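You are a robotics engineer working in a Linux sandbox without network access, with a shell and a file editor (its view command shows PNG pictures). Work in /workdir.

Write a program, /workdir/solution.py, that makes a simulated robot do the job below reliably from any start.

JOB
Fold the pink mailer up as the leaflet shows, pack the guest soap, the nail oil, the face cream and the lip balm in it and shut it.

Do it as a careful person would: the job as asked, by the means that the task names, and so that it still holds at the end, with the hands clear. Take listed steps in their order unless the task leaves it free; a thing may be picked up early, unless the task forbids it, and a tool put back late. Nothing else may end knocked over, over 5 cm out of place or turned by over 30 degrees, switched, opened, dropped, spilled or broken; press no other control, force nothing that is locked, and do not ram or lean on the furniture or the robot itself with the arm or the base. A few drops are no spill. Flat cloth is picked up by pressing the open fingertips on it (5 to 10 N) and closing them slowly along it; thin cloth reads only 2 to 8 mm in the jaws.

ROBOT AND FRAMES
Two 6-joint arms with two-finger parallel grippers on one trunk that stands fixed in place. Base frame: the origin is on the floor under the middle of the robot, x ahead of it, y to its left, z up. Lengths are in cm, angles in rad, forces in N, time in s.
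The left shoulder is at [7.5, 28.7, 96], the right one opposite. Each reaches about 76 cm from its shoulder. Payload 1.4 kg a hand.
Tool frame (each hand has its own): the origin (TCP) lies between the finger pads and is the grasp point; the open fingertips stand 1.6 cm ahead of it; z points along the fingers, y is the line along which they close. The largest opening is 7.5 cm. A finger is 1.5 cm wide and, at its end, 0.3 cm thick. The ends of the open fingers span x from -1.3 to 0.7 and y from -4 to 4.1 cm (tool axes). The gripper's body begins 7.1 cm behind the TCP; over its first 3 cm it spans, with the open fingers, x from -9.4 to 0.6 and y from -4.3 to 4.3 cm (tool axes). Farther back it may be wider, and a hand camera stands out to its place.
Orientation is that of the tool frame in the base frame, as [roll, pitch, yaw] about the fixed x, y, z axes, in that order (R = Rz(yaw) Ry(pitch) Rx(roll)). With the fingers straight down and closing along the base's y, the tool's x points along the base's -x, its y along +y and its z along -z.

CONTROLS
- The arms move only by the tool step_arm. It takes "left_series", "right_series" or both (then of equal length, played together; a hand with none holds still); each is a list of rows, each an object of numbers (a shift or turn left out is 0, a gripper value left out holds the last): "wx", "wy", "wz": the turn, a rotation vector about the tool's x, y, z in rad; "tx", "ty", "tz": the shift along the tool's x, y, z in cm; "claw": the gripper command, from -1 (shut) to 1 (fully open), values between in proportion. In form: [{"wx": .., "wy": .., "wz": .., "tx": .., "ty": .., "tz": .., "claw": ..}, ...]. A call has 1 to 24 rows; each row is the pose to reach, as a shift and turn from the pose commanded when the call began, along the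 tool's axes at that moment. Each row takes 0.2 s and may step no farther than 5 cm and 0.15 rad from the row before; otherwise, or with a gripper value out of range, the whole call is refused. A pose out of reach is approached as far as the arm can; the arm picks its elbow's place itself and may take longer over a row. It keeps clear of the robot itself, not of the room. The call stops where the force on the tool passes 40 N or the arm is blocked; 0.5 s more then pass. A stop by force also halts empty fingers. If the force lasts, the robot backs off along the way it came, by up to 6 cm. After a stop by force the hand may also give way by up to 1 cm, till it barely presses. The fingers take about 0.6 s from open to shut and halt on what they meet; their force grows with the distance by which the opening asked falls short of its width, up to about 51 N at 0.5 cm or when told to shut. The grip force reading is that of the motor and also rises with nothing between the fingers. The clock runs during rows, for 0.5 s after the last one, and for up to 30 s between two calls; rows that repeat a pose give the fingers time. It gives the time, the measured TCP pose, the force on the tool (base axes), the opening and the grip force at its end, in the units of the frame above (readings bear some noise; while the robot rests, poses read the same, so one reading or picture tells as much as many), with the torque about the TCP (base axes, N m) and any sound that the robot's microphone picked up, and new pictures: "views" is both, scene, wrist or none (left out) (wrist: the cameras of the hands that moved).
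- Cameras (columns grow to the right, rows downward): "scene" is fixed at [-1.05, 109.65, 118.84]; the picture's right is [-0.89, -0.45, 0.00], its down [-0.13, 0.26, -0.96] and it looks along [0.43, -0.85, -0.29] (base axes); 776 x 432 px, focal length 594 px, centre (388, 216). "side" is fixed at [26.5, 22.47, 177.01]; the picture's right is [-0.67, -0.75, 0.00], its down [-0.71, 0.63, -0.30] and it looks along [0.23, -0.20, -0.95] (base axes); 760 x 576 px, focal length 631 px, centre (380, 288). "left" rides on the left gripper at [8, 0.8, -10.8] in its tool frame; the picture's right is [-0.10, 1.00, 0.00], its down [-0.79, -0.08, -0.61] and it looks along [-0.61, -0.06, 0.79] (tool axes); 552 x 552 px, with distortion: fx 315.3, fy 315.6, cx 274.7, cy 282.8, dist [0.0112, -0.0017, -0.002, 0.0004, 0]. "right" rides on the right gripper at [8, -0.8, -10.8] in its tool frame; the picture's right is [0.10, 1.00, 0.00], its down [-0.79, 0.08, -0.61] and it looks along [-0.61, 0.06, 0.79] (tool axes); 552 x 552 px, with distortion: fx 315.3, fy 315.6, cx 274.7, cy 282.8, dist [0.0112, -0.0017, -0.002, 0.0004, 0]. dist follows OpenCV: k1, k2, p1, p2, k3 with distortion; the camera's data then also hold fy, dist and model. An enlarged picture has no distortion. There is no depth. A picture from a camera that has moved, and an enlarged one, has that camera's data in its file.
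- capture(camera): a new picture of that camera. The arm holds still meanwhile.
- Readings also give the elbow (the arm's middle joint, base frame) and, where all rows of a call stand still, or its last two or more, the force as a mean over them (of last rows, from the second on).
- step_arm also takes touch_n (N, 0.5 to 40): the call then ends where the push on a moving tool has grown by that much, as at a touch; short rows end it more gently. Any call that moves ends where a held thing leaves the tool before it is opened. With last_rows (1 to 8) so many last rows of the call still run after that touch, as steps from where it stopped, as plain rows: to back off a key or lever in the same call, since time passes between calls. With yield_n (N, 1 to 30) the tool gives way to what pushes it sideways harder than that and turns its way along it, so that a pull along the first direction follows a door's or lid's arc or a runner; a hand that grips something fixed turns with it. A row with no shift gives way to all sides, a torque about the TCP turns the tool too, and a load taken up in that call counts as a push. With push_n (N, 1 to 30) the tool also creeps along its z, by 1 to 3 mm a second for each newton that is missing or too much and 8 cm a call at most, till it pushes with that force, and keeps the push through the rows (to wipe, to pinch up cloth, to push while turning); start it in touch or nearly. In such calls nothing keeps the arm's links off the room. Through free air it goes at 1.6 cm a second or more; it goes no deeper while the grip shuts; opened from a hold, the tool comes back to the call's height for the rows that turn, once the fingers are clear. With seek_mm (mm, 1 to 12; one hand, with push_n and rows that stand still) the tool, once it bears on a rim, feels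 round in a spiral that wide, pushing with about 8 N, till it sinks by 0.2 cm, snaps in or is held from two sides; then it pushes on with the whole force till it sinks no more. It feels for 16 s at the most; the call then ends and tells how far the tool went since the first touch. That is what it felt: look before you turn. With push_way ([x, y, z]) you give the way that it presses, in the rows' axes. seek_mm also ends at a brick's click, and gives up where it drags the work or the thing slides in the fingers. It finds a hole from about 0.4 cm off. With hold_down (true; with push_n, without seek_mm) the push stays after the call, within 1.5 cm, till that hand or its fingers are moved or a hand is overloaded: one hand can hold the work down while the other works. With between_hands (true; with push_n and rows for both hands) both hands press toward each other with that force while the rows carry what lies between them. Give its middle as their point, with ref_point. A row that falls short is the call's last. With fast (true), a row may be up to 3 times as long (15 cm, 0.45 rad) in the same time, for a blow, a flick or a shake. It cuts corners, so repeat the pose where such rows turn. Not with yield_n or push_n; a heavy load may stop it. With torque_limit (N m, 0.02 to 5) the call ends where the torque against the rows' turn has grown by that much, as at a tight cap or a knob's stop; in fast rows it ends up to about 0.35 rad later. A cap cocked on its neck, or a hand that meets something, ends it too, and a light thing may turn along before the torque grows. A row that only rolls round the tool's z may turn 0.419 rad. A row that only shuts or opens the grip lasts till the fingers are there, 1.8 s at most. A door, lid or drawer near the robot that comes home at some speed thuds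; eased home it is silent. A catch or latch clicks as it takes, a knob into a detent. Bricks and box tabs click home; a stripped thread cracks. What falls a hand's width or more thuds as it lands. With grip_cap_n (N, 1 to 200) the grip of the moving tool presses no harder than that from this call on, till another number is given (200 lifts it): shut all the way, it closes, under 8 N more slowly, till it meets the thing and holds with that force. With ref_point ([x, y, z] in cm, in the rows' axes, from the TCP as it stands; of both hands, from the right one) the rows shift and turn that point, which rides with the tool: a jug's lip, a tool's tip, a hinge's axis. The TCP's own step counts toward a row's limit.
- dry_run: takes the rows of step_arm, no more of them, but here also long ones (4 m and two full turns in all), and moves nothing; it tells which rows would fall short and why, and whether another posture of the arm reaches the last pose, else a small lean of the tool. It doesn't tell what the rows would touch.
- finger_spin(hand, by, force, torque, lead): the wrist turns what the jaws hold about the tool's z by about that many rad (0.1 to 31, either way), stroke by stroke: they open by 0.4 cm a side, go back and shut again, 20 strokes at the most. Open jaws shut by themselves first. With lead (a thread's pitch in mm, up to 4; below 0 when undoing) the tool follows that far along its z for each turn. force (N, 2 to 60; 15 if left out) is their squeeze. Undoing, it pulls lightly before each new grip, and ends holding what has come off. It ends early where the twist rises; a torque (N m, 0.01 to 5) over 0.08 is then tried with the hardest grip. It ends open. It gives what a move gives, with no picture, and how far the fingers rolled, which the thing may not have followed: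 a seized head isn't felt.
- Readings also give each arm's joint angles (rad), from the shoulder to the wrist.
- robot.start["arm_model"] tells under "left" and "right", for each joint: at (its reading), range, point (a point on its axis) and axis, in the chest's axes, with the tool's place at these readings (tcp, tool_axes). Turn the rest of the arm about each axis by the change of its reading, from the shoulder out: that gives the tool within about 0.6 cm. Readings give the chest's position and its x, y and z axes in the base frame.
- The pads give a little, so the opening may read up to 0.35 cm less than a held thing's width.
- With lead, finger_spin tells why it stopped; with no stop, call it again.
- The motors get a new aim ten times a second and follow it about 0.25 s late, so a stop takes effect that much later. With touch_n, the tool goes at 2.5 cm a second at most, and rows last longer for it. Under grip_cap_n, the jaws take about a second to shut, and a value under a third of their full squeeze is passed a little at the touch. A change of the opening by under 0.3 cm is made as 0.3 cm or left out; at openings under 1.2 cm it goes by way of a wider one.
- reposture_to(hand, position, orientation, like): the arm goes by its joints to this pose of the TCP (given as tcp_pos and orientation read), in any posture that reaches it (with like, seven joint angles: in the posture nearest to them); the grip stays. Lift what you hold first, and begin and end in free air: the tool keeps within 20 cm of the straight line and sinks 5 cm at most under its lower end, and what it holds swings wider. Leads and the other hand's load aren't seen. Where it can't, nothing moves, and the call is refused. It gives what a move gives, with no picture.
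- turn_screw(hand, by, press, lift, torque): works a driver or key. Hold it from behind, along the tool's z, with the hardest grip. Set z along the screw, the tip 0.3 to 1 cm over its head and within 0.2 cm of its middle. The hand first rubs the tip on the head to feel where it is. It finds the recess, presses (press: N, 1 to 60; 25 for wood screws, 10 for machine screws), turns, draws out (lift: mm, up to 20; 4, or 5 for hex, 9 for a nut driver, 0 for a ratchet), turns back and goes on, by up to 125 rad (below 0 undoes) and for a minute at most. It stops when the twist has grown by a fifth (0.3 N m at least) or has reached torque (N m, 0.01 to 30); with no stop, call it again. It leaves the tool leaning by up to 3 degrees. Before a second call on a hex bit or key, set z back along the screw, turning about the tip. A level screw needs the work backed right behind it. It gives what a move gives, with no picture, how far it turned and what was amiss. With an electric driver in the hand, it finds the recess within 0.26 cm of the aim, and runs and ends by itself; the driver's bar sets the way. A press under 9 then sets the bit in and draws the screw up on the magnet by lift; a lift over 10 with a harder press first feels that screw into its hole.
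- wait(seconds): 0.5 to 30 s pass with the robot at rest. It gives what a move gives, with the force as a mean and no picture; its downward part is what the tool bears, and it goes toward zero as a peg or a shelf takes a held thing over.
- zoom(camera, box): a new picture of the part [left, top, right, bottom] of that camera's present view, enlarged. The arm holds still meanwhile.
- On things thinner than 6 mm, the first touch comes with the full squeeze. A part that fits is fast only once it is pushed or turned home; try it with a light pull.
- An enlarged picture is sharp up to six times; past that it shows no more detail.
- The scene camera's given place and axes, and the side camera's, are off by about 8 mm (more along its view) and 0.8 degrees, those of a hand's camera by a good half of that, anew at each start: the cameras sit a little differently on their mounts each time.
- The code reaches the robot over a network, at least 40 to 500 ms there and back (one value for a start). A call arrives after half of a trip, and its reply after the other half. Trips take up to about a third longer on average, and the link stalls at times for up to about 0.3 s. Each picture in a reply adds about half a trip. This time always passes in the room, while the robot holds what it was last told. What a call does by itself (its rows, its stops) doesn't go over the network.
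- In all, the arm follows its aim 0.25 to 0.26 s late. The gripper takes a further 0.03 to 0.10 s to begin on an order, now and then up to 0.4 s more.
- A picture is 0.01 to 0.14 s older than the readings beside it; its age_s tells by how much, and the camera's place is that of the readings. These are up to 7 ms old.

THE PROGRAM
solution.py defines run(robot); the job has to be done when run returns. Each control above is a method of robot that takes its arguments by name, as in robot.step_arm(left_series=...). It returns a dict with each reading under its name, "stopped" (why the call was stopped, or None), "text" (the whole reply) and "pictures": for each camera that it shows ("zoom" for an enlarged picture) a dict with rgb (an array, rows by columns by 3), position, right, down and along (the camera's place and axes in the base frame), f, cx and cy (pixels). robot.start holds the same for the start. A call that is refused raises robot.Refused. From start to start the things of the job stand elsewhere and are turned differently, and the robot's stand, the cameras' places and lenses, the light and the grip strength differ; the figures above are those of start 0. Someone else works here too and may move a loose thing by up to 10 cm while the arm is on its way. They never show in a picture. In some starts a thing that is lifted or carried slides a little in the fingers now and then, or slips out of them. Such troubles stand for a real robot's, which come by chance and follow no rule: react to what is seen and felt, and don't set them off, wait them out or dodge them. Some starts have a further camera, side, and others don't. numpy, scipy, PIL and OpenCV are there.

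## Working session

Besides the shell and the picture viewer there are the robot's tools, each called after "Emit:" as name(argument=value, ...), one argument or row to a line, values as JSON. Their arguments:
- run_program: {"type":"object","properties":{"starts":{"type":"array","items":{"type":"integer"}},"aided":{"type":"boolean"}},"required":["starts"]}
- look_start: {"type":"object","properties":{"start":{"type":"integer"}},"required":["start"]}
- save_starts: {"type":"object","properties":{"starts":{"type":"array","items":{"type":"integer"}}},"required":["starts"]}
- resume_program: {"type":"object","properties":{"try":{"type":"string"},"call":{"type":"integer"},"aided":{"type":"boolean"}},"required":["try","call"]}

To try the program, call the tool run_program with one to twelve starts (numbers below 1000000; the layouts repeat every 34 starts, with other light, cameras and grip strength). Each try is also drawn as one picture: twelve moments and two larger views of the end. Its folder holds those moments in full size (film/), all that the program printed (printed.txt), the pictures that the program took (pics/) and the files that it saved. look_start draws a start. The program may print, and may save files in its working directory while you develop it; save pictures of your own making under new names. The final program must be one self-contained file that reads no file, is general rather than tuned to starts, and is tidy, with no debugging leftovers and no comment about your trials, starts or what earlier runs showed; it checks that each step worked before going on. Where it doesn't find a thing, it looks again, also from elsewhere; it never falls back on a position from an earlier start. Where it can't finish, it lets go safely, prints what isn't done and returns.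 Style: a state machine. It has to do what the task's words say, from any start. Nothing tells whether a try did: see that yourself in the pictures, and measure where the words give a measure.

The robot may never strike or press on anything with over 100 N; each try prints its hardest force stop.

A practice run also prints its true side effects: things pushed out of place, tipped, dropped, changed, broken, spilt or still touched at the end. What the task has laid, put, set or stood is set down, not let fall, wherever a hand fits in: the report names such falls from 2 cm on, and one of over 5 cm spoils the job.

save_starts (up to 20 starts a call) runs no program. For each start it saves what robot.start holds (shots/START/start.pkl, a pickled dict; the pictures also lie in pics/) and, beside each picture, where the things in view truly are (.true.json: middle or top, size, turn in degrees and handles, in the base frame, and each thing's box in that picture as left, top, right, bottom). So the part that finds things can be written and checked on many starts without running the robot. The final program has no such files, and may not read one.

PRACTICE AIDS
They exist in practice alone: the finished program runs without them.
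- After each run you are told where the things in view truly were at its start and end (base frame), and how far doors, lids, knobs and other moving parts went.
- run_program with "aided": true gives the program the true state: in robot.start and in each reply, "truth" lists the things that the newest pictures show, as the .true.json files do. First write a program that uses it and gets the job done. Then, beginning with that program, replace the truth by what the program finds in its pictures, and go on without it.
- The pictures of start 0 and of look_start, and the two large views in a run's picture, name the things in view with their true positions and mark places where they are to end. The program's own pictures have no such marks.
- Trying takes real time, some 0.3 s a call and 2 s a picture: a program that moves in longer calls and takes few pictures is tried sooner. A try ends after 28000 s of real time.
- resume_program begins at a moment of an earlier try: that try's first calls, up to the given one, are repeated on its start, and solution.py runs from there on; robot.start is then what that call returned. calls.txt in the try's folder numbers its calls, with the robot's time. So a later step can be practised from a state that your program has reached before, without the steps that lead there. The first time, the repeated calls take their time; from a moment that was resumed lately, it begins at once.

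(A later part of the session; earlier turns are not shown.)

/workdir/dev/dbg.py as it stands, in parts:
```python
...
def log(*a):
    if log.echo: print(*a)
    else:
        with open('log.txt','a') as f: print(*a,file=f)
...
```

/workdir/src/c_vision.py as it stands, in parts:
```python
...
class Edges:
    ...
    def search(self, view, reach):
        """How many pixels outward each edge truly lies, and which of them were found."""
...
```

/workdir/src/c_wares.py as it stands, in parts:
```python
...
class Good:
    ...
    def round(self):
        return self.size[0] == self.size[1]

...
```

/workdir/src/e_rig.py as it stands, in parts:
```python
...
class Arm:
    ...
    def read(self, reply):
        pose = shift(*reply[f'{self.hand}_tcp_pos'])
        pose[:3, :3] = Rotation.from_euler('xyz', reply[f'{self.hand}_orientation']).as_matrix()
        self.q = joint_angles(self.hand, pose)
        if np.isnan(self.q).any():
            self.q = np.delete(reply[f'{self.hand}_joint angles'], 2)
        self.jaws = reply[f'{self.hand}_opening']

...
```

```bash
cd /workdir && cat dev/mv.py | head -30; python dev/mv.py 055 8 65 190 | cut -c1-170 | head -70
```

```text
"""python dev/mv.py RUN START from to: per-move lines between two calls"""
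import sys,re
run,start,lo,hi=sys.argv[1:5]; n=0
for l in open(f'/workdir/runs/{run}_start{start}/log.txt'):
    m=re.match(r'\s+(?:\.|LOOK|confirm|\[call) (\d+)|TROUBLE (\d+)|.* call (\d+)$',l)
    if m: n=int(next(g for g in m.groups() if g))
    if int(lo)<=n<=int(hi) and 'confirm' not in l: print(re.sub(r'\s+',' ',l.replace('[ ','[').replace(' ]',']').replace('err ','').replace('. ',' ')).strip()[:200])
LOOK 65 162s n2 sh0.98 cpu5 (42.02 9.44 87.7)
(-0.00 -0.02 0.4)
plan right -0.40 [-8.1,5.6,0.6] up[-1,5,9] cam[1,9,-5] hold [11.8,6.9,0.7] up[7,0,7] cam[7,0,-7] call 65
68 l [0.2 0.5 -0.3] F [-0.5 0.1 -19.4] jaw 2.08
70 r [0.3 0.4 0.2] F [7.4 -1.5 -4.2] jaw 7.49
71 r [-0.5 0.4 -0.8] F [6.4 0.4 -1.7] jaw 5.09
73 r [0.8 -0 0.4] F [-0.4 0.2 0.7] jaw 2.62
74 r [1.5 0.3 0.4] F [0.2 -0.2 0.1] jaw 0.0
TROUBLE 74 the right hand has missed the card
76 l [-0 -0.1 0.1] F [-0.6 -0 -2.6] jaw 2.08
LOOK 80 212s n2 sh0.95 cpu4 (42.01 9.39 87.7)
(-0.02 0.01 0.3)
-- turning_page
plan right -0.38 [-8.1,5.8,0.8] up[-1,5,9] cam[1,9,-5] hold [12.8,6.8,0.7] up[6,2,8] cam[7,2,-6] call 80
83 l [0 0.9 -0.5] F [ 0.3 0.2 -17.3] jaw 2.59
85 r [0.3 0.3 0.1] F [6.9 -0.6 -3.] jaw 7.49
86 r [-0.6 0.3 -0.8] F [6.2 0.5 -1.1] jaw 5.18
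88 r [0.8 0 0.4] F [-0.5 0.2 0.6] jaw 2.62
89 r [1.5 0.1 0.5] F [-0.1 0.1 0.4] jaw 0.0
TROUBLE 89 the right hand has missed the card
91 l [-0 -0.1 0.2] F [-0.6 -0.4 -2.7] jaw 2.59
LOOK 95 255s n2 sh0.98 cpu4 (42.02 9.33 87.7)
(-0.03 -0.03 0.4)
-- turning_page
plan right -0.38 [-8.1,5.6,0.7] up[-1,5,9] cam[1,9,-5] hold [13.1,5.8,0.7] up[7,2,7] cam[7,2,-7] call 95
98 l [-0.2 0.7 -0.4] F [ 0.4 0.5 -18.5] jaw 2.69
100 r [0.3 0.5 0.] F [6.8 -0.9 -3.1] jaw 7.49
101 r [-0.4 0.5 -0.9] F [6.1 0.3 -1.1] jaw 5.12
103 r [0.8 -0.1 0.3] F [-0.1 -0 0.6] jaw 2.66
104 r [1.6 0.1 0.6] F [0.1 0.1 -0.1] jaw 0.0
TROUBLE 104 the right hand has missed the card
106 l [-0.2 -0 0.2] F [-0.2 -0.4 -1.9] jaw 2.69
LOOK 110 299s n2 sh0.98 cpu5 (42.07 9.41 87.5)
(0.03 -0.02 0.3)
-- turning_page
plan right -0.39 [-8.1,5.6,0.8] up[-1,5,9] cam[1,9,-5] hold [13.3,3.9,0.7] up[6,2,7] cam[7,2,-7] call 110
113 l [0 0.8 -0.3] F [-0 0.1 -18.2] jaw 6.46
115 r [0.3 0.3 0.1] F [6.9 -0.7 -3.] jaw 7.49
116 r [-0.5 0.3 -0.8] F [6.6 0.4 -2.1] jaw 5.18
118 r [0.9 0.1 0.4] F [-0 0.1 0.1] jaw 2.43
119 r [1.5 0.2 0.5] F [-0.1 -0.1 0.4] jaw 0.0
TROUBLE 119 the right hand has missed the card
121 l [-0 -0 0.1] F [-0.7 -0.6 -3.2] jaw 6.46
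LOOK 125 346s n2 sh0.96 cpu4 (42.02 9.32 87.3) lbe=3
(-0.05 -0.04 0.4)
-- turning_page
plan right -0.40 [-8.1,4.2,0.9] up[-1,5,8] cam[1,9,-5] hold [12.4,3.4,0.7] up[7,2,7] cam[7,2,-7] call 125
128 l [0.1 0.8 -0.4] F [-0.2 0.2 -18.7] jaw 5.28
130 r [0.4 0.4 0.1] F [7.2 -1.2 -3.7] jaw 7.49
131 r [-0.5 0.4 -0.8] F [6.1 0.6 -1.6] jaw 5.12
133 r [0.8 0.1 0.3] F [-0.3 0.2 0.6] jaw 2.4
134 r [1.4 0.2 0.5] F [-0.1 0 0.4] jaw 0.0
TROUBLE 134 the right hand has missed the card
136 l [-0.3 -0 0.2] F [0.3 -0.1 -1.3] jaw 5.28
LOOK 140 391s n2 sh0.96 cpu5 (42.05 9.29 87.4)
(-0.03 -0.01 0.2)
-- turning_page
plan right -0.35 [-8.2,5.6,1.1] up[-2,5,9] cam[1,9,-5] hold [11.3,6.3,0.7] up[7,3,7] cam[7,3,-7] call 140
143 l [-0.1 0.9 -0.5] F [ 0.6 0.5 -17.5] jaw 3.58
145 r [0.3 0.4 0.1] F [7 -0.6 -3.2] jaw 7.49
146 r [2.9 0.7 0.6] F [1.9 -0.3 -1.] jaw 5.06
TROUBLE 146 the right hand has lost the card
147 l [-0.2 0.1 0.3] F [-1 -1.2 -4.3] jaw 3.58
LOOK 151 422s n2 sh0.97 cpu5 (42.05 9.24 87.3)
(0.03 -0.02 0.3)
-- turning_page
plan right -0.39 [-8.1,5.2,1.0] up[-2,5,9] cam[1,9,-5] hold [12.5,4.6,0.7] up[6,4,7] cam[6,4,-7] call 151
154 l [0.1 0.6 -0.6] F [ 0 0.6 -18.7] jaw 3.36
156 r [0.3 0.4 0.1] F [7.1 -1 -3.4] jaw 7.49
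157 r [-0.3 0.5 -0.9] F [5.6 0.6 -0.3] jaw 5.12
```

```bash
cd /workdir && cat src/e_rig.py; cat src/g_plan.py
```

```text
# ---------------------------------------------------------------- moving

ROWS = 24  # in one call


class Arm:
    """One arm's model, what it was last told, and points around the thing that it carries (in the tool frame)."""

    def __init__(self, hand, start):
        self.hand = hand
        self.read(start)
        picture = start['pictures'][hand]
        camera = shift(*picture['position'])
        camera[:3, :3] = Rotation.from_matrix(np.array([picture[k] for k in ('right', 'down', 'along')]).T).as_matrix()
        self.model = ArmModel(hand, inv(tool_pose(hand, self.q)) @ camera)
        self.balance = WhiteBalance()
        self.lags = [np.array([0.25, 0.84, 0.49, 0.55, 0.46, 0.44]) * DEG]
        self.opening, self.load = self.jaws, None
        self.forget_aim()

    def read(self, reply):
        pose = shift(*reply[f'{self.hand}_tcp_pos'])
        pose[:3, :3] = Rotation.from_euler('xyz', reply[f'{self.hand}_orientation']).as_matrix()
        self.q = joint_angles(self.hand, pose)
        if np.isnan(self.q).any():
            self.q = np.delete(reply[f'{self.hand}_joint angles'], 2)
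        self.jaws = reply[f'{self.hand}_opening']

    def forget_aim(self):
        self.aim, self.told, self.way, self.adrift = self.q, self.q, np.zeros(6), True

    @property
    def pose(self):
        return self.model.tool(self.q, self.way)

    def loaded_pose(self, force):
        return self.model.tool(self.q - UNREAD_GIVE * yielding(self.hand, self.q, force), self.way)

    @property
    def aimed_pose(self):
        return self.model.tool(self.aim)

    def balls(self):
        return arm_balls(self.model, self.q, self.jaws)

    def orders(self, path):
        """The angles to ask for along a path: each joint is led by as much as its friction holds it back."""
        lead = np.median(self.lags, 0) - self.model.errors[ArmModel.BACKLASH]
        orders = []
        for q in path:
            self.way = np.where(np.abs(q - self.aim) > 2e-4, np.sign(q - self.aim), self.way)
            self.aim = q
            orders.append(np.clip(q + lead * self.way, JOINT_LOW + 0.01, JOINT_HIGH - 0.01))
        return np.array(orders)

    def series(self, rows):
        """The rows (six joint angles and the opening) as the robot takes them."""
        moves = as_six(inv(tool_pose(self.hand, self.told)) @ tool_pose(self.hand, rows[:, :6]))
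        self.told, self.opening = rows[-1, :6], rows[-1, 6]
        return [dict(zip(('tx', 'ty', 'tz', 'wx', 'wy', 'wz', 'claw'), map(float, row)))
                for row in np.c_[moves, np.clip(2 * rows[:, 6] / WIDE - 1, -1, 1)]]


def strides(poses):
    """The shift and the turn from each pose to the next."""
    six = as_six(inv(poses[:-1]) @ poses[1:])
    return np.linalg.norm(six[:, :3], axis=1), np.linalg.norm(six[:, 3:], axis=1)


def subdivided(rows, counts):
    """The rows after the first, with each step cut into so many equal ones."""
    return np.concatenate([np.linspace(a, b, int(n) + 1)[1:] for a, b, n in zip(rows[:-1], rows[1:], counts)])


class Rig:
    """Moves the arms along true poses and takes views."""

    def __init__(self, robot):
        self.robot = robot
        self.arms = {hand: Arm(hand, robot.start) for hand in SIDE}
        self.room = Room()
        self.random = np.random.default_rng(0)
        self.reply = robot.start
        self.clicks = 0

    def note(self, reply):
        self.reply = reply
        self.clicks += sum(line.count('click') for line in reply['text'].splitlines() if line.startswith('heard'))
        for arm in self.arms.values():
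            arm.read(reply)

    def view(self, hand, picture=None):
        arm = self.arms[hand]
        picture = picture or self.robot.capture(camera=hand)['pictures'][hand]
        balls = np.r_[np.c_[arm.balls(), BALL_RADII + 0.35][BEHIND_TIP < 10],
                      np.c_[self.arms[OTHER[hand]].balls(), BALL_RADII + 0.5]]
        return View(picture, arm.balance, hand, arm.q, arm.way, arm.model.camera(arm.q, arm.way), balls)

    def wait(self, seconds):
        self.note(self.robot.wait(seconds=float(seconds)))

    def play(self, paths):
        """Runs paths of rows (six joint angles and the opening), one for each hand that moves."""
        length, orders = max(len(path) for path in paths.values()), {}
        for hand, path in paths.items():
            path = np.asarray(path)[np.minimum(np.arange(length), len(path) - 1)]
            if joint_room(path[:, :6]).min() < -0.03:
                raise Trouble(f'the {hand} arm cannot reach')
            orders[hand] = np.c_[self.arms[hand].orders(path[:, :6]), path[:, 6]]
        orders = {hand: orders.get(hand, np.tile([*arm.told, arm.opening], (length, 1))) for hand, arm in self.arms.items()}
        while any(len(rows) for rows in orders.values()):
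            orders = self.step(orders)

    def step(self, orders):
        """Makes one call out of the first of these orders and returns those that are left."""
        orders = {hand: np.r_[[[*self.arms[hand].told, self.arms[hand].opening]], rows] for hand, rows in orders.items()}
        far, turned = np.max([strides(tool_pose(hand, rows[:, :6])) for hand, rows in orders.items()], 0)
        counts = np.ceil(np.maximum(far / 4.6, turned / 0.14) + 1e-6)
        orders = {hand: np.r_[rows[:1], subdivided(rows, counts)] for hand, rows in orders.items()}
        self.note(self.robot.step_arm(**{f'{hand}_series': self.arms[hand].series(rows[1:ROWS + 1]) for hand, rows in orders.items()}))
        done = self.rows_done(orders)
        return {hand: rows[done + 1:] for hand, rows in orders.items()}

    def rows_done(self, orders):
        """How many rows the last call has run; if it ended early, what the arms are told now is worked out."""
        short = re.search(r'(\w+) hand out of reach.*?row (\d+).*?short by ([\d.]+) cm', self.reply['text'])
        lost_touch = re.search(r'row (\d+).*held thing left', self.reply['stopped'] or '')
        if lost_touch:
            for arm in self.arms.values():
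                arm.told, arm.adrift = arm.q, True
            return int(lost_touch[1]) - 1
        if not short and not self.reply['stopped']:
            return ROWS
        for hand, arm in self.arms.items():
            arm.forget_aim()
            if not self.reply['stopped']:
                ends = orders[hand][int(short[2]) - 1:][:2, :6]
                share = min(float(short[3]) / (strides(tool_pose(hand, ends))[0][0] + 0.01), 1) * (hand == short[1])
                arm.told = ends[1] + share * (ends[0] - ends[1])
        raise Trouble(f'a move was cut short: {self.reply["stopped"] or "out of reach"}')

    def grip(self, hand, opening, force):
        """Moves the fingers alone; from now on they squeeze no harder than this force."""
        self.arms[hand].opening = opening
        rows = [{'claw': float(2 * opening / WIDE - 1)}] * 6
        self.note(self.robot.step_arm(**{f'{hand}_series': rows}, grip_cap_n=float(force)))
        if self.reply['stopped']:
            for arm in self.arms.values():
                arm.told, arm.adrift = arm.q, True

    def clearance(self, hand, q, opening, things=()):
        """For each posture, the smallest gap of the arm and its load to the room, the other arm and the things."""
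        arm = self.arms[hand]
        balls = arm_balls(arm.model, q, opening)
        gaps = [self.room.gaps(balls).min(-1), body_gap(balls), gap_between(balls, self.arms[OTHER[hand]].balls()) - 1.5]
        gaps += [(thing.distance(balls) - BALL_RADII).min(-1) for thing in things]
        if arm.load is not None:
            gaps += [thing.distance(apply(arm.model.tool(q), arm.load)).min(-1) for thing in things]
        return np.min(gaps, 0)

    def detour(self, hand, ends, size):
        """Random postures between two ends: the hand draws back from each, and swings out by about this much."""
        model = self.arms[hand].model
        up, back = self.random.uniform(0, [[8], [10]], (2, 2)) * self.random.integers(0, 2, (2, 2))
        drawn = shift(z=up) @ model.tool(ends) @ shift(z=-back)
        near = model.joints(drawn)
        far = model.joints(shift(*size * (self.random.normal(0, 6, (2, 3)) + [-5, 3 * SIDE[hand], 7]).T) @ drawn)
        far = far + self.random.uniform(0, 0.4) * (far[::-1] - far) * self.random.integers(0, 2, (2, 1))
        vias = np.r_[near[:1], far, near[1:]]
        return np.r_[ends[:1], np.clip(vias[np.isfinite(vias).all(1)], JOINT_LOW + 0.06, JOINT_HIGH - 0.06), ends[1:]]

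    def route(self, hand, goal, opening, things=(), margin=1.5):
        """Rows through free air to a goal; the fingers take their new opening half way."""
        if joint_room(goal) < 0:
            raise Trouble(f'the {hand} arm cannot reach')
        ends, end_openings = np.array([self.arms[hand].aim, goal]), [self.arms[hand].jaws, opening]
        end_gaps = self.clearance(hand, ends, end_openings, things)
        best, shortest, attempts = None, np.inf, 1500
        for attempt in itertools.takewhile(lambda count: count < attempts, itertools.count()):
            stops = self.detour(hand, ends, self.random.uniform(0, min(0.4 + attempt / 40, 1.8))) if attempt else ends
            fine = np.r_[stops[:1], subdivided(stops, [12] * (len(stops) - 1))]
            far, turned = strides(tool_pose(hand, fine))
            time = np.r_[0, np.cumsum(np.maximum(far / 3.0, turned / 0.11) + 1e-6)]
            if time[-1] < shortest:
                ticks = np.linspace(0, time[-1], 2 * int(np.ceil(time[-1])) + 1)
                path = np.array([np.interp(ticks, time, column) for column in fine.T]).T
                openings = np.where(ticks < 0.5 * time[-1], *end_openings)
                needed = np.minimum(margin, np.minimum(end_gaps[0] + 0.3 * ticks, end_gaps[1] + 0.3 * ticks[::-1]) - 0.3)
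                if (self.clearance(hand, path, openings, things) >= needed).all():
                    best = np.c_[path, np.where(ticks < 0.5 * time[-1], self.arms[hand].opening, opening)][2::2]
                    shortest, attempts = time[-1], min(attempts, attempt + 25 * bool(attempt))
        if best is None:
            raise Trouble(f'the {hand} arm finds no free way')
        return best

    def travel(self, hand, goal, opening=None, things=(), margin=1.5):
        arm = self.arms[hand]
        rows = self.route(hand, goal, arm.opening if opening is None else opening, things, margin)
        self.play({hand: np.r_[rows, rows[-1:]]})
        if not arm.adrift and len(rows) > 4:
            arm.lags.append((arm.told - arm.q) * arm.way)
        self.anchor(hand)

    def anchor(self, hand):
        """Rows count from the pose last commanded; after one fell short, that pose is set anew."""
        arm = self.arms[hand]
        if arm.adrift:
            pose = tool_pose(hand, arm.told)
            with contextlib.suppress(self.robot.Refused):
                self.note(self.robot.reposture_to(
                    hand=hand, position=pose[:3, 3].tolist(), like=np.insert(arm.told, 2, 0).tolist(),
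                    orientation=Rotation.from_matrix(pose[:3, :3]).as_euler('xyz').tolist()))
                arm.adrift = False

    def viewpoints(self, hand, target, distance, things=(), wanted=40):
        """Free postures from which the hand's camera sees the target over the fingers, from as far as it takes."""
        model, found = self.arms[hand].model, np.zeros((0, 6))
        bearing = np.arctan2(target[1] - 30 * SIDE[hand], target[0] - 6)
        for far in distance * 1.18**np.arange(1, 7):
            pitch, lean, roll = self.random.uniform([-60, -40, -100], [25, 40, 100], (1500, 3)).T * DEG
            tools = turn(EZ, bearing) @ turn(EY, pitch) @ turn(EX, lean) @ turn(EZ, roll) @ DOWN
            sight = self.random.uniform(0.75 * far, far, (1500, 1)) * unit(EZ - self.random.uniform(0.2, 0.48, (1500, 1)) * EY)
            aimed = apply(tools @ model.camera_mount, sight[:, None])[:, 0]
            q = model.joints(shift(*(target - aimed).T) @ tools)
            q = q[ease(q) > 0.1][:8 * wanted]
            if len(q):
                found = np.r_[found, q[self.clearance(hand, q, WIDE, things) > 3.5]]
            if len(found) >= wanted:
                break
        if not len(found):
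            raise Trouble(f'the {hand} hand cannot look there')
        return found

    def in_sight(self, cameras, points):
        """Which of the points each camera shows, above the fingers or between them."""
        local = apply(inv(cameras), points)
        x, y = np.moveaxis(local[..., :2] / np.maximum(local[..., 2:], 1), -1, 0)
        return (np.abs(x) < 0.83) & (y > -0.83) & (y < np.where(np.abs(x) < 0.27, 0.7, -0.08))

    def face(self, hand, target, distance, things=(), rate=None):
        """Turns a hand's camera on a target, from the pose that rates best or else from a steep one with a wide view."""
        arm = self.arms[hand]
        q = self.viewpoints(hand, target, distance, things)[:120]
        cameras, around = arm.model.camera(q), target + distance / 3 * turn(EZ, np.arange(0, 6.2, 0.4))[:, :3, 0]
        scores = rate(cameras) if rate else unit(cameras[:, :3, 3] - target)[:, 2] + self.in_sight(cameras, around).mean(1) / 3
        self.travel(hand, q[np.argmax(scores - 0.08 * np.abs(q - arm.aim).max(1))], WIDE, things, 2.5)


# ---------------------------------------------------------------- planning

HOLD_TWIST = 13.0  # N cm that a hold bears for each cm between its fingers


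def sliding(forces):
    """What is left of pushes on the card after the friction that they cause themselves."""
    level = forces * [1, 1, 0]
    return unit(level) * np.maximum(np.linalg.norm(level, axis=-1) + 0.4 * np.minimum(forces[..., 2], 0), 0)[..., None]


def worth(margins):
    """Rates margins that are scaled so that 1 is plenty; any that is used up rules a choice out."""
    margins = np.nan_to_num(np.array(np.broadcast_arrays(*margins)), nan=-1.0)
    return np.where(margins.min(0) > 0, -(np.maximum(1 - margins, 0)**2).sum(0), -np.inf)


@dataclasses.dataclass
class Plan:
    """A hand and a way for a stroke, and the stroke and way with which the other hand holds the card."""
    score: float
    place: np.ndarray
    hand: str
    way: int
    hold: tuple


class Planner:
    """Chooses among the ways of one stroke, wherever the mailer lies."""

    def __init__(self, rig, stroke):
        self.rig, self.stroke, self.held = rig, stroke, stroke.keys[0].held
        merits = worth([stroke.gaps / 1.2]) - stroke.costs
        self.ways = np.argsort(-merits)[:min(np.isfinite(merits).sum(), 3000)]
        self.merits = merits[self.ways]
        self.poses, self.openings, self.forces = (
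            np.stack([getattr(key, part)[self.ways] for key in stroke.keys], 1) for part in ('pose', 'opening', 'force'))
        self.sequels = [Planner(rig, sequel) for sequel in stroke.sequels]

    def hold(self):
        return self.stroke.holding()

    def room_gaps(self, balls):
        """Gaps to the room and the robot; the fingers may touch the bare table, but not at its edge."""
        gaps, heights = self.rig.room.gaps(balls), balls[..., 2] - BALL_RADII - TABLE
        touching = (gaps >= heights - 0.01) & (gaps > -0.1) & (BEHIND_TIP < 6)
        at_edge = (np.abs(self.rig.room.depth[grid_cells(balls)]) < 2) & (heights < 0.15)
        return np.minimum(np.select([at_edge, touching], [-1.0, 9.0], gaps).min(-1), body_gap(balls))

    def wrist_gaps(self, balls, place, keys):
        """Gaps between the card and the wrist or forearm, which are given for each of these keys."""
        behind = (BEHIND_TIP >= 20) & (BEHIND_TIP <= 30)
        balls = apply(self.stroke.mailer.pose @ inv(on_table(place)), balls[..., behind, :])
        return np.min([(key.shape.distance(balls[:, k]) - BALL_RADII[behind]).min(1) for k, key in enumerate(keys)], 0) + 0.5

    def _workers(self, hand, place, most):
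        """The best ways for a hand on its own: their scores, numbers and balls."""
        model, count = self.rig.arms[hand].model, len(self.stroke.keys)
        merits = self.merits + self.stroke.suits[hand][self.ways]
        rows = np.flatnonzero(np.isfinite(merits))
        for key in (0, -1, count // 3, 2 * count // 3):
            rows = rows[ease(model.joints(on_table(place) @ self.poses[rows, key])) > 0.04]
        rows = rows[:20 * most]
        q = model.joints(on_table(place) @ self.poses[rows])
        told = q + yielding(hand, q, self.forces[rows] @ on_table(place)[:3, :3].T)
        room = np.minimum(ease(q), joint_room(told) + 0.03).min(1)
        good = (room > 0.04) & (np.abs(np.diff(q, axis=1)).max((1, 2)) < 1.5)
        rows, room = rows[good], room[good]
        balls, told = (arm_balls(model, angles[good], self.openings[rows]) for angles in (q, told))
        gaps = np.min([self.room_gaps(balls).min(1), body_gap(told).min(1), self.wrist_gaps(balls, place, self.stroke.keys)], 0)
        scores = worth([room / 0.2, gaps / 1.5]) + merits[rows]
        held = [key.held for key in self.stroke.keys]
        return [(scores[k], rows[k], np.r_[balls[k, held], told[k, held]]) for k in np.argsort(-scores)[:most] if np.isfinite(scores[k])]

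    def _holders(self, hand, place, most):
        """Holds that a hand can take on its own: their scores, ways and balls."""
        model, first, last = self.rig.arms[hand].model, self.hold.keys[0], self.hold.keys[self.hold.pause]
        ways = np.flatnonzero(self.hold.gaps > 0.3)[:3000]
        above, poses = on_table(place) @ first.pose[ways], on_table(place) @ last.pose[ways]
        room = np.minimum(*(ease(model.joints(ends), 0.6) for ends in (above, shift(z=-3) @ poses)))
        rows = np.flatnonzero((room > 0.02) & (self.rig.room.depth[grid_cells(poses[:, :3, 3])] > 1 + last.opening[ways] / 2))
        rows = rows[np.argsort(-np.minimum(room[rows], 0.2), kind='stable')[:most]]
        ways, q = ways[rows], model.joints(poses[rows])
        told, openings = q + yielding(hand, q, last.force[ways]), last.opening[ways]
        balls, room = arm_balls(model, q, openings), np.fmin(room[rows], joint_room(told))
        keys = self.stroke.keys[::2]
        gaps = np.minimum(self.hold.gaps[ways], self.wrist_gaps(np.repeat(balls[:, None], len(keys), 1), place, keys))
        margins = [room / 0.2, self.room_gaps(balls) / 1.5, gaps / 2.0, (body_gap(arm_balls(model, told, openings)) - 0.5) / 2.5]
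        return worth(margins) - self.hold.costs[ways], ways, balls

    def plan(self, place, effort=12):
        """The best plan with the mailer at a place, or None."""
        best = None
        for hand in SIDE:
            workers = self._workers(hand, place, effort)
            if workers and self.held:
                hold_scores, holds, hold_balls = self._holders(OTHER[hand], place, 25 * effort)
                poses, openings = (getattr(self.hold.keys[self.hold.pause], part)[holds] for part in ('pose', 'opening'))
                if not np.isfinite(hold_scores).any():
                    continue
            if workers and self.sequels:
                workers = self._with_sequels(hand, place, workers)
            for score, row, balls in workers:
                hold = None
                if best is not None and score < best.score:
                    break
                if self.held:
                    levers = self.poses[row, :, :3, 3] - poses[:, None, :3, 3]
                    strain = np.abs(np.cross(levers, sliding(self.forces[row]))[..., 2]).max(1) / (HOLD_TWIST * np.maximum(openings, 2))
                    scores = hold_scores + 0.6 * worth([1 - strain])
                    scores[gap_between(hold_balls, balls[len(balls) // 2]) < 1.5] = -np.inf
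                    free = np.isfinite(scores)
                    scores[free] += worth([(gap_between(hold_balls[free], balls) - 1.5) / 3])
                    score, hold = score + scores.max(), (self.hold, holds[scores.argmax()])
                if np.isfinite(score) and (best is None or score > best.score):
                    best = Plan(score, place, hand, self.ways[row], hold)
        return best

    def beside(self, hand, place, postures):
        """For each posture (as balls) in which the other arm may stay, the score and number of a hand's best way."""
        workers = self._workers(hand, place, 40)
        if not workers:
            return np.full(len(postures), -np.inf), [None] * len(postures)
        scores = np.array([score + worth([(gap_between(postures, balls) - 1.5) / 3]) for score, _, balls in workers])
        return scores.max(0), [self.ways[workers[k][1]] for k in scores.argmax(0)]

    def _with_sequels(self, hand, place, workers):
        """The ways of a hand, rated also by the worst stroke that the other hand is to make beside it."""
        postures = np.array([balls[self.stroke.pause] for _, _, balls in workers])
        worst = np.min([sequel.beside(OTHER[hand], place, postures)[0] for sequel in self.sequels], 0)
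        rated = [(score + 0.5 * extra, row, balls) for (score, row, balls), extra in zip(workers, worst) if np.isfinite(extra)]
        return sorted(rated, key=lambda worker: -worker[0])

    def other_places(self, wanted=8):
        """Plans with the mailer moved to where there is room for it, the best first."""
        mailer, random, room = self.stroke.mailer, self.rig.random, self.rig.room
        places = random.uniform([24, -4, -130 * DEG], [54, 36, 150 * DEG], (5000, 3))
        places = places[room.conflicts(mailer, places, 3, 1.0) == 0]
        costs = (np.abs(places[:, 2] - mailer.place[2]) / 5 + np.abs(places[:, 2] - 20 * DEG) / 8
                 + np.linalg.norm(places[:, :2] - mailer.place[:2], axis=1) / 150
                 + np.linalg.norm(places[:, :2] - [34, 4], axis=1) / 80)
        plans = []
        for k in np.argsort(costs + random.uniform(0, 0.3, len(costs)))[:500]:
            plan = self.plan(places[k], 4)
            if plan is not None:
                plans.append((plan.score - costs[k], plan))
                if sum(plan.score > -0.6 for _, plan in plans) + len(plans) / 5 > wanted:
                    break
        return [plan for _, plan in sorted(plans, key=lambda entry: -entry[0])]
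```

```bash
cd /workdir && cat > /tmp/p.py <<'E'
import re,glob
for d in sorted(glob.glob('/workdir/runs/05[45]_start*')):
    try: t=open(d+'/log.txt').read()
    except: continue
    for blk in t.split('\n-- ')[1:]:
        if not blk.startswith('turning_page'): continue
        m=re.search(r'plan (\w+) \S+ (\S+) up(\S+) cam\S+ hold (\S+) up(\S+) cam(\S+)',blk)
        if not m: continue
        mv=[re.sub(r'\s+',' ',x) for x in re.findall(r'\. \d+ [lr] err (\[.*?\] F \[.*?\]) jaw',blk)]
        jaw=re.search(r'jaw (\S+)',blk)[1]
        T=re.search(r'TROUBLE.*has (\w+)',blk)
        print(d[-10:].replace('start',''),m[1][0],m[3],'hold',m[4],m[6],jaw,'|',mv[2].replace('[ ','[') if len(mv)>2 else '',T[1] if T else 'OK')
E
python /tmp/p.py
```

```text
054_0 l [-1,0,10] hold [13.1,0.2,0.7] [-1,-7,-7] 6.8 | [4.3 0.1 1.3] F [-0. -0.1 0.1] lost
054_0 l [-1,0,10] hold [13.2,-1.2,0.7] [-2,-7,-7] 5.8 | [2.7 -1.2 0.9] F [2.9 0.7 -1.3] lost
054_0 l [-1,0,10] hold [12.4,-3.0,0.7] [0,-7,-7] 5.8 | [0.8 -0.1 -0.2] F [4.4 -0.1 2.1] OK
054_1 l [-2,0,10] hold [11.2,-9.9,0.8] [0,-6,-8] 5.99 | [3.2 -1.4 0.7] F [0.8 0.9 1.3] lost
054_1 l [-1,0,10] hold [13.3,-9.1,0.7] [-2,-7,-7] 6.29 | [0.3 0.1 -0.4] F [5.1 -0.3 1.7] OK
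54_15 l [-1,0,10] hold [13.5,-3.4,0.7] [0,-7,-7] 6.6 | [2.5 -1. 0.4] F [1.9 0.3 -0.1] lost
54_15 l [-2,0,10] hold [13.0,-0.5,0.7] [1,-8,-6] 6.4 | [0.4 0.3 -0.2] F [4.1 -0.4 2.4] OK
054_2 l [-2,0,10] hold [13.8,-8.4,0.7] [-1,-7,-7] 6.27 | [0.2 0.5 -0.2] F [5.4 -0.5 -2.1] OK
054_3 r [-2,-6,8] hold [13.0,0.9,0.5] [0,-10,3] 6.36 | [3.5 -0.9 0.5] F [-0.1 -0.8 0.3] lost
054_3 r [-2,-6,8] hold [12.2,-4.9,0.5] [-1,-9,3] 5.57 | [3.5 -0.8 0.6] F [0.2 -0.4 0.3] lost
054_3 r [-1,-6,8] hold [13.8,-3.5,0.7] [0,8,-6] 5.38 | [3.6 -0.8 0.4] F [-0.1 -0.6 0.4] lost
054_3 r [-1,-6,8] hold [12.6,-2.2,0.7] [2,7,-7] 6.57 | [3.1 -1.3 0.3] F [2.5 1.5 -2.6] lost
054_3 r [-1,-6,8] hold [11.7,-5.7,0.5] [-3,-9,3] 2.39 | [3.4 -1. 0.2] F [-0.2 -0.9 0.6] lost
054_3 r [-2,-6,8] hold [11.9,-4.5,0.4] [-2,-10,2] 6.01 | [3.5 -0.8 0.6] F [-0.2 -0.6 0.3] lost
054_3 r [-1,-6,8] hold [11.7,-4.7,0.5] [-1,-10,3] 4.61 | [2.8 -1.1 0.1] F [2.3 0.8 -1.7] lost
054_3 r [-1,-6,8] hold [12.4,-4.9,0.5] [-1,-9,3] 3.61 | [2.2 -1.2 -0.1] F [3.4 1.2 -1.9] lost
054_3 r [-2,-6,8] hold [12.0,-3.5,0.7] [1,7,-7] 6.59 | [2.2 -1.1 -0.2] F [2.7 0.8 -0.6] lost
054_3 r [-1,-6,8] hold [13.6,-2.9,0.4] [-3,-9,1] 6.57 | [0.1 -0.7 -0.9] F [5.2 -0.5 -1.3] OK
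054_4 l [-1,0,10] hold [13.4,-10.8,0.7] [-2,-7,-7] 6.2 | [2.6 -0.8 0.6] F [2.4 0.4 0. ] lost
054_4 l [-2,0,10] hold [11.7,-9.7,0.7] [1,-7,-7] 6.7 | [0.5 0.3 -0.3] F [4.1 -0.6 1.1] OK
55_12 l [-1,0,10] hold [13.2,1.0,0.7] [1,-7,-7] 5.5 | [0.2 -0. -0.4] F [4.9 0.1 0.8] OK
55_13 r [-1,5,8] hold [11.9,3.4,0.7] [7,2,-7] 5.35 | [-0.5 0.3 -0.9] F [6.6 0.6 -1.6] missed
55_13 r [-1,5,9] hold [10.2,4.8,0.7] [7,0,-7] 5.84 | [-0.3 0.3 -0.9] F [6.1 1.1 -1.3] OK
55_17 l [-1,0,10] hold [13.3,-2.0,0.7] [-2,-7,-7] 6.99 | [4.2 0.6 1.4] F [1.9 -1. -2. ] lost
55_17 l [-1,0,10] hold [13.4,-0.3,0.7] [-2,-7,-7] 4.98 | [1.2 0.2 0.3] F [4.5 -0.2 -0.4] OK
55_22 l [-1,0,10] hold [9.7,-8.2,0.7] [6,-3,-7] 6.99 | [0. -0.2 -0.7] F [6.6 0.3 0.4] OK
055_5 l [-1,0,10] hold [12.3,-4.9,0.7] [6,-4,-7] 4.2 | [-0.4 -0. -0.5] F [6. -0.2 0.4] missed
055_5 l [-1,0,10] hold [11.1,-2.7,0.7] [6,-4,-7] 6.69 | [0.3 -0.1 -0.6] F [4.4 0.2 0.9] OK
055_6 r [-2,-2,10] hold [13.5,-4.0,0.7] [4,6,-7] 5.69 | [3.3 -0.8 1.2] F [2. 1. -1.6] lost
055_6 r [-2,-2,10] hold [13.9,-5.4,0.7] [0,8,-6] 2.72 | [-0.5 -0.2 -0.6] F [5.7 0.1 -1.6] missed
055_6 r [-2,-2,10] hold [13.5,-6.0,0.7] [3,6,-7] 6.29 | [2.8 -0.6 0.5] F [2.5 0.5 -1.1] lost
055_6 r [-2,-2,10] hold [13.5,-2.0,0.7] [2,7,-7] 3.35 | [-0.4 -0.3 -0.6] F [6.1 0.5 -2.2] missed
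055_6 r [-2,-2,10] hold [13.3,-1.3,0.6] [8,4,-5] 6.89 | [-0.5 -0.4 -0.5] F [6.1 0.5 -2.4] missed
055_6 r [-1,-2,10] hold [13.1,1.5,0.6] [7,5,-5] 6.57 | [-0.5 -0.4 -0.8] F [6.1 0.4 -1.8] missed
055_6 r [-1,-2,10] hold [13.0,-0.2,0.7] [6,6,-6] 6.08 | [-0.4 -0.3 -0.8] F [5.9 0.1 -1.3] missed
055_6 r [-1,-2,10] hold [12.5,-3.9,0.7] [5,5,-6] 5.38 | [-0.2 -0.3 -0.7] F [5.8 0.1 -1.8] OK
055_8 r [-1,5,9] hold [11.8,6.9,0.7] [7,0,-7] 2.08 | [-0.5 0.4 -0.8] F [6.4 0.4 -1.7] missed
055_8 r [-1,5,9] hold [12.8,6.8,0.7] [7,2,-6] 2.59 | [-0.6 0.3 -0.8] F [6.2 0.5 -1.1] missed
055_8 r [-1,5,9] hold [13.1,5.8,0.7] [7,2,-7] 2.69 | [-0.4 0.5 -0.9] F [6.1 0.3 -1.1] missed
055_8 r [-1,5,9] hold [13.3,3.9,0.7] [7,2,-7] 6.46 | [-0.5 0.3 -0.8] F [6.6 0.4 -2.1] missed
055_8 r [-1,5,8] hold [12.4,3.4,0.7] [7,2,-7] 5.28 | [-0.5 0.4 -0.8] F [6.1 0.6 -1.6] missed
055_8 r [-2,5,9] hold [11.3,6.3,0.7] [7,3,-7] 3.58 | [2.9 0.7 0.6] F [1.9 -0.3 -1. ] lost
055_8 r [-2,5,9] hold [12.5,4.6,0.7] [6,4,-7] 3.36 | [-0.3 0.5 -0.9] F [5.6 0.6 -0.3] missed
055_8 r [-2,5,8] hold [13.9,3.9,0.6] [8,1,-6] 6.05 | [-0.1 0.4 -0.6] F [5.3 0.3 -1. ] OK
```

```bash
cd /workdir && cat > /tmp/p.py <<'E'
import pickle,glob
for s,hi in ((8,170),(6,170),(5,75),(13,90),(17,90)):
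    print(s,[(int(f[-7:-4]),)+tuple(round(pickle.load(open(f,'rb'))['A'].get(k,-99),1) for k in ('front','back','lid')) for f in sorted(glob.glob(f'/workdir/runs/055_start{s}/look???.pkl')) if int(f[-7:-4])<hi])
E
python /tmp/p.py | sed 's/np.float64//g'; python dev/mv.py 055 12 95 125 | cut -c1-170; python dev/mv.py 055 22 75 86 | cut -c1-170;  python dev/mv.py 055 22 199 211 | cut -c1-250; python dev/mv.py 055 17 469 491 | cut -c1-250;  python dev/mv.py 055 17 700 800 | cut -c1-250 | grep -v '^\.'
```

```text
8 [(65, -0.0, 0.0, 0.0), (80, 0.1, -0.1, 0.1), (95, 0.1, -1.2, 0.9), (110, 0.2, -0.0, 0.0), (125, 0.0, -0.0, 0.0), (140, -99, -0.9, 0.7), (151, -0.2, 0.1, 0.1), (166, 0.2, 2.3, 0.1)]
6 [(63, 0.1, -99, -99), (74, 0.2, 0.0, 0.0), (89, -99, -0.0, -99), (101, -99, 0.3, -99), (117, -99, -99, -99), (135, 0.2, -0.8, 0.6), (151, 0.2, -0.6, -99), (166, -99, 0.6, 0.0)]
5 [(70, 0.2, -0.0, 0.0)]
13 [(62, 0.0, -0.0, 0.0), (72, -0.0, 0.0, -0.0), (87, 0.3, -0.5, 0.4)]
17 [(65, 0.0, -99, -99), (74, 0.0, -0.0, -99), (85, 0.1, 3.0, -99)]
LOOK 95 254s n4 sh0.93 cpu8 (44.04 6.54 -17.5) front=78 back=37
(0.02 0.03 0.5)
-- raising_back 143 20
plan right -0.49 [18.5,-10.6,6.7] up[-1,-6,8] cam[1,-8,-6] hold [-2.2,15.3,0.6] up[1,5,9] cam[-1,-9,5] call 95
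98 l [-0.1 0.4 -0.4] F [-0.1 -0.7 -18.3] jaw 5.0
100 r [0.9 -0.3 0.2] F [-1.8 0.3 0.3] jaw 2.55
101 r [1.3 -0.4 0.9] F [-2.2 1.2 -1.6] jaw 2.55
102 r [1.9 -0.4 1.6] F [-2.5 2.6 -3.8] jaw 2.55
103 r [0.8 -0.1 1.1] F [-2 2 -3.2] jaw 2.55
104 r [0 -0.1 -0.3] F [-1.7 -0.6 0.2] jaw 2.55
TROUBLE 104 the right hand has lost the card
106 l [-0.2 -0 -0.4] F [-0.1 -0.3 -0.5] jaw 5.0
LOOK 110 294s n2 sh0.91 cpu3 (43.77 6.60 -17.8) front=79 back=52
(-0.05 0.01 0.2)
-- raising_back 143 20
plan right -0.38 [17.1,-11.4,9.4] up[-4,-6,7] cam[3,-8,-5] hold [-0.9,16.1,0.5] up[-1,4,9] cam[3,-9,4] call 110
113 l [-0.3 0.2 -0.4] F [-0 -0.6 -18.5] jaw 5.8
115 r [2.4 -0 2.4] F [-2 1.6 -3.] jaw 2.45
TROUBLE 115 the right hand has lost the card
117 l [-0.2 -0.1 -0.3] F [0.2 -0.2 -0.8] jaw 5.8
LOOK 121 327s n2 sh0.96 cpu3 (43.87 6.54 -17.9) front=78 back=53
(0.06 -0.06 0.1)
-- raising_back 143 20
plan right -0.38 [16.6,-11.1,9.7] up[-2,-6,8] cam[2,-8,-6] hold [-0.0,13.8,0.6] up[-1,5,9] cam[1,-9,5] call 121
124 l [-0.3 0.3 -0.4] F [ 0.2 -0.7 -18.6] jaw 5.47
LOOK 75 186s n2 sh0.95 cpu4 (45.76 32.64 -89.5) front=62 back=37
(0.08 0.03 -0.1)
-- raising_front 143 20
plan left -0.07 [-8.0,-3.9,4.7] up[-5,0,9] cam[0,-10,0] hold [1.8,-11.7,0.7] up[7,-3,7] cam[6,-2,-7] call 75
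TROUBLE 79 a move was cut short: stopped in row 11 (right hand): the arm was blocked (hand on something outside); the commanded pose is now the measured one
LOOK 86 218s n2 sh0.91 cpu3 (44.15 32.04 -87.4) front=62 back=37
(-0.03 -0.03 -0.1)
-- raising_front 143 20
plan left -0.14 [-8.1,-3.1,4.5] up[-3,-1,9] cam[0,-10,-1] hold [3.0,-10.3,0.7] up[6,-3,8] cam[7,-4,-7] call 86
LOOK 199 607s n2 sh0.79 cpu3 (41.34 26.57 5.9) front=75 back=71 lfe=87 lbe=84
(-0.07 -0.01 -0.1)
plan right -0.44 [-8.1,-13.1,1.2] up[-5,-7,5] cam[8,-6,0] hold [-0.5,1.5,0.6] up[-4,1,9] cam[-9,1,-4] call 199
202 l [-0.8 0.3 -0.5] F [-0.5 -0.2 -17.3] jaw 2.64
[call 204] right hand out of reach, approached as far as the arm can: row 2 (row 2: the arm would meet the robot's body; short by 0.6 cm and 0.0 rad)
TROUBLE 204 a move was cut short: out of reach
205 l [-0.2 0 -0.2] F [-0.7 0.3 1.4] jaw 2.64
LOOK 211 633s n2 sh0.94 cpu4 (41.35 26.62 5.9) front=74 back=72 lfe=87 lbe=83
(-0.06 0.09 -0.5)
-- folding_ear right front ear 143 10
plan right -0.37 [-8.0,-13.1,0.7] up[-4,-8,5] cam[-9,2,-5] hold [0.7,0.7,0.7] up[-1,7,7] cam[-2,7,-7] call 211
LOOK 469 1538s n2 sh0.94 cpu5 (31.71 18.70 19.0) front=91 back=90 lfe=85 lbe=89 lo=89 lt=93 li=86 rfe=91 rbe=84 ro=88 rt=93 ri=86
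(0.13 0.12 -0.2) lfe=-4
-- pack guest soap
LOCATE 474 guest soap [44.8 -20.3 74.6] yaw 117 | true [44.8 -20.4 75.6] yaw 117.0 tilt 0 ['soap 0.96', 'oil 1.00', 'cream 1.00', 'balm 1.00', 'soap 1.00']
477 r [-0.2 0 -0.2] F [1 -0 -1.] jaw 7.47
479 r [-0.2 -0.1 -0.3] F [0.6 -0 -0.4] jaw 5.37
TAKE 479 right [45.0,-20.1,75.5] up[-6,-3,7] cam[-6,-3,-7] guest soap [44.6 -20.4 74.6] yaw 117 | true [44.8 -20.4 75.6] yaw 117.0 tilt 0 ['soap 0.99'] jaws 5.37 F 7.0
[call 480] right hand out of reach, approached as far as the arm can: row 16 (row 16: the arm would meet the robot's body; short by 1.1 cm and 0.0 rad)
483 r [-0.1 0 0.] F [-0.1 0 0.2] jaw 5.37
485 r [-0.1 0 -0.1] F [-1 0 1.2] jaw 6.39
TROUBLE 486 a move was cut short: out of reach
LOOK 491 1598s n2 sh0.85 cpu1 (31.65 18.62 19.1)
(0.07 0.04 0.2)
-- pack guest soap
LOCATE 496 guest soap [44.8 -20.2 74.6] yaw 116 | true [44.9 -20.3 75.6] yaw 117.0 tilt 0 ['soap 1.00', 'oil 1.00', 'cream 0.84', 'balm 0.85', 'soap 1.00']
737 r [-0 0 0.] F [0.1 -0.1 -0.1] jaw 7.47
739 r [-0.2 -0.1 -0.6] F [-0.5 -0.1 1.5] jaw 5.55
TAKE 739 right [49.9,-8.2,75.3] up[-3,-2,9] cam[-8,-4,-4] nail oil [49.8 -8.3 74.6] yaw 118 | true [49.8 -8.3 75.8] yaw 117.0 tilt 0 ['oil 0.87'] jaws 5.55 F 9.5
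[call 742] right hand out of reach, approached as far as the arm can: row 9 (row 9: the arm would meet the robot's body; short by 0.5 cm and 0.0 rad)
745 r [-0.2 0.1 0.] F [0.3 -0.1 -0.2] jaw 5.55
747 r [-0.2 -0 -0.3] F [0 -0 0.5] jaw 6.54
TROUBLE 748 a move was cut short: out of reach
LOOK 753 2248s n2 sh0.86 cpu1 (31.65 18.74 19.0)
(0.07 0.16 0.2)
-- pack nail oil
LOCATE 758 nail oil [49.7 -8.2 74.6] yaw 117 | true [49.7 -8.3 75.8] yaw 117.0 tilt 0 ['oil 1.00', 'cream 1.00', 'balm 0.99', 'oil 1.00']
carry to (33.76 11.06 18.7) call 758
762 l [-0.3 0.1 -0.2] F [0.3 0 1.3] jaw 0.21
763 l [-0.2 0.1 -0.] F [0.2 0 -0.4] jaw 0.21
764 l [-0.1 -0 0.] F [0.1 0.1 -0.5] jaw 3.51
765 l [-0 0.2 -0.2] F [-0.2 -0.4 1.1] jaw 3.51
-> (33.76 11.06 18.7)
LOOK 769 2287s n2 sh0.73 cpu1 (33.54 10.74 18.2)
(0.08 0.06 -0.6)
-- pack nail oil
LOCATE 774 nail oil [49.5 -8.3 74.6] yaw 117 | true [49.7 -8.3 75.8] yaw 117.0 tilt 0 ['oil 1.00', 'cream 1.00', 'balm 0.99', 'oil 1.00']
777 r [-0.2 0 -0.1] F [-0.4 -0 0.5] jaw 7.5
779 r [-0.2 -0.1 -0.5] F [-0.1 0.2 1.1] jaw 5.55
TAKE 779 right [49.7,-8.2,75.3] up[-3,-2,9] cam[-8,-4,-3] nail oil [49.6 -8.2 74.6] yaw 117 | true [49.7 -8.3 75.8] yaw 117.0 tilt 0 ['oil 0.99'] jaws 5.55 F 7.9
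[call 780] heard: thud
784 r [-0.2 -0.1 -0.4] F [-0.5 -0.4 1.6] jaw 0.03
786 r [-0 -0.1 -0.3] F [-0.2 -0 0.9] jaw 1.02
TROUBLE 787 the nail oil is not in the right hand
LOOK 792 2336s n2 sh0.84 cpu1 (33.45 10.73 18.4)
(-0.00 0.06 -0.4)
-- pack nail oil
LOCATE 801 nail oil [36.8 -3.9 74.] yaw 116 | true [36.4 -3.7 75.2] yaw 117.0 tilt 90 ['oil 0.43', 'cream 1.00', 'balm 1.00', 'oil 1.00', 'cream 0.68', 'balm 0.00', 'oil 1.00']
```

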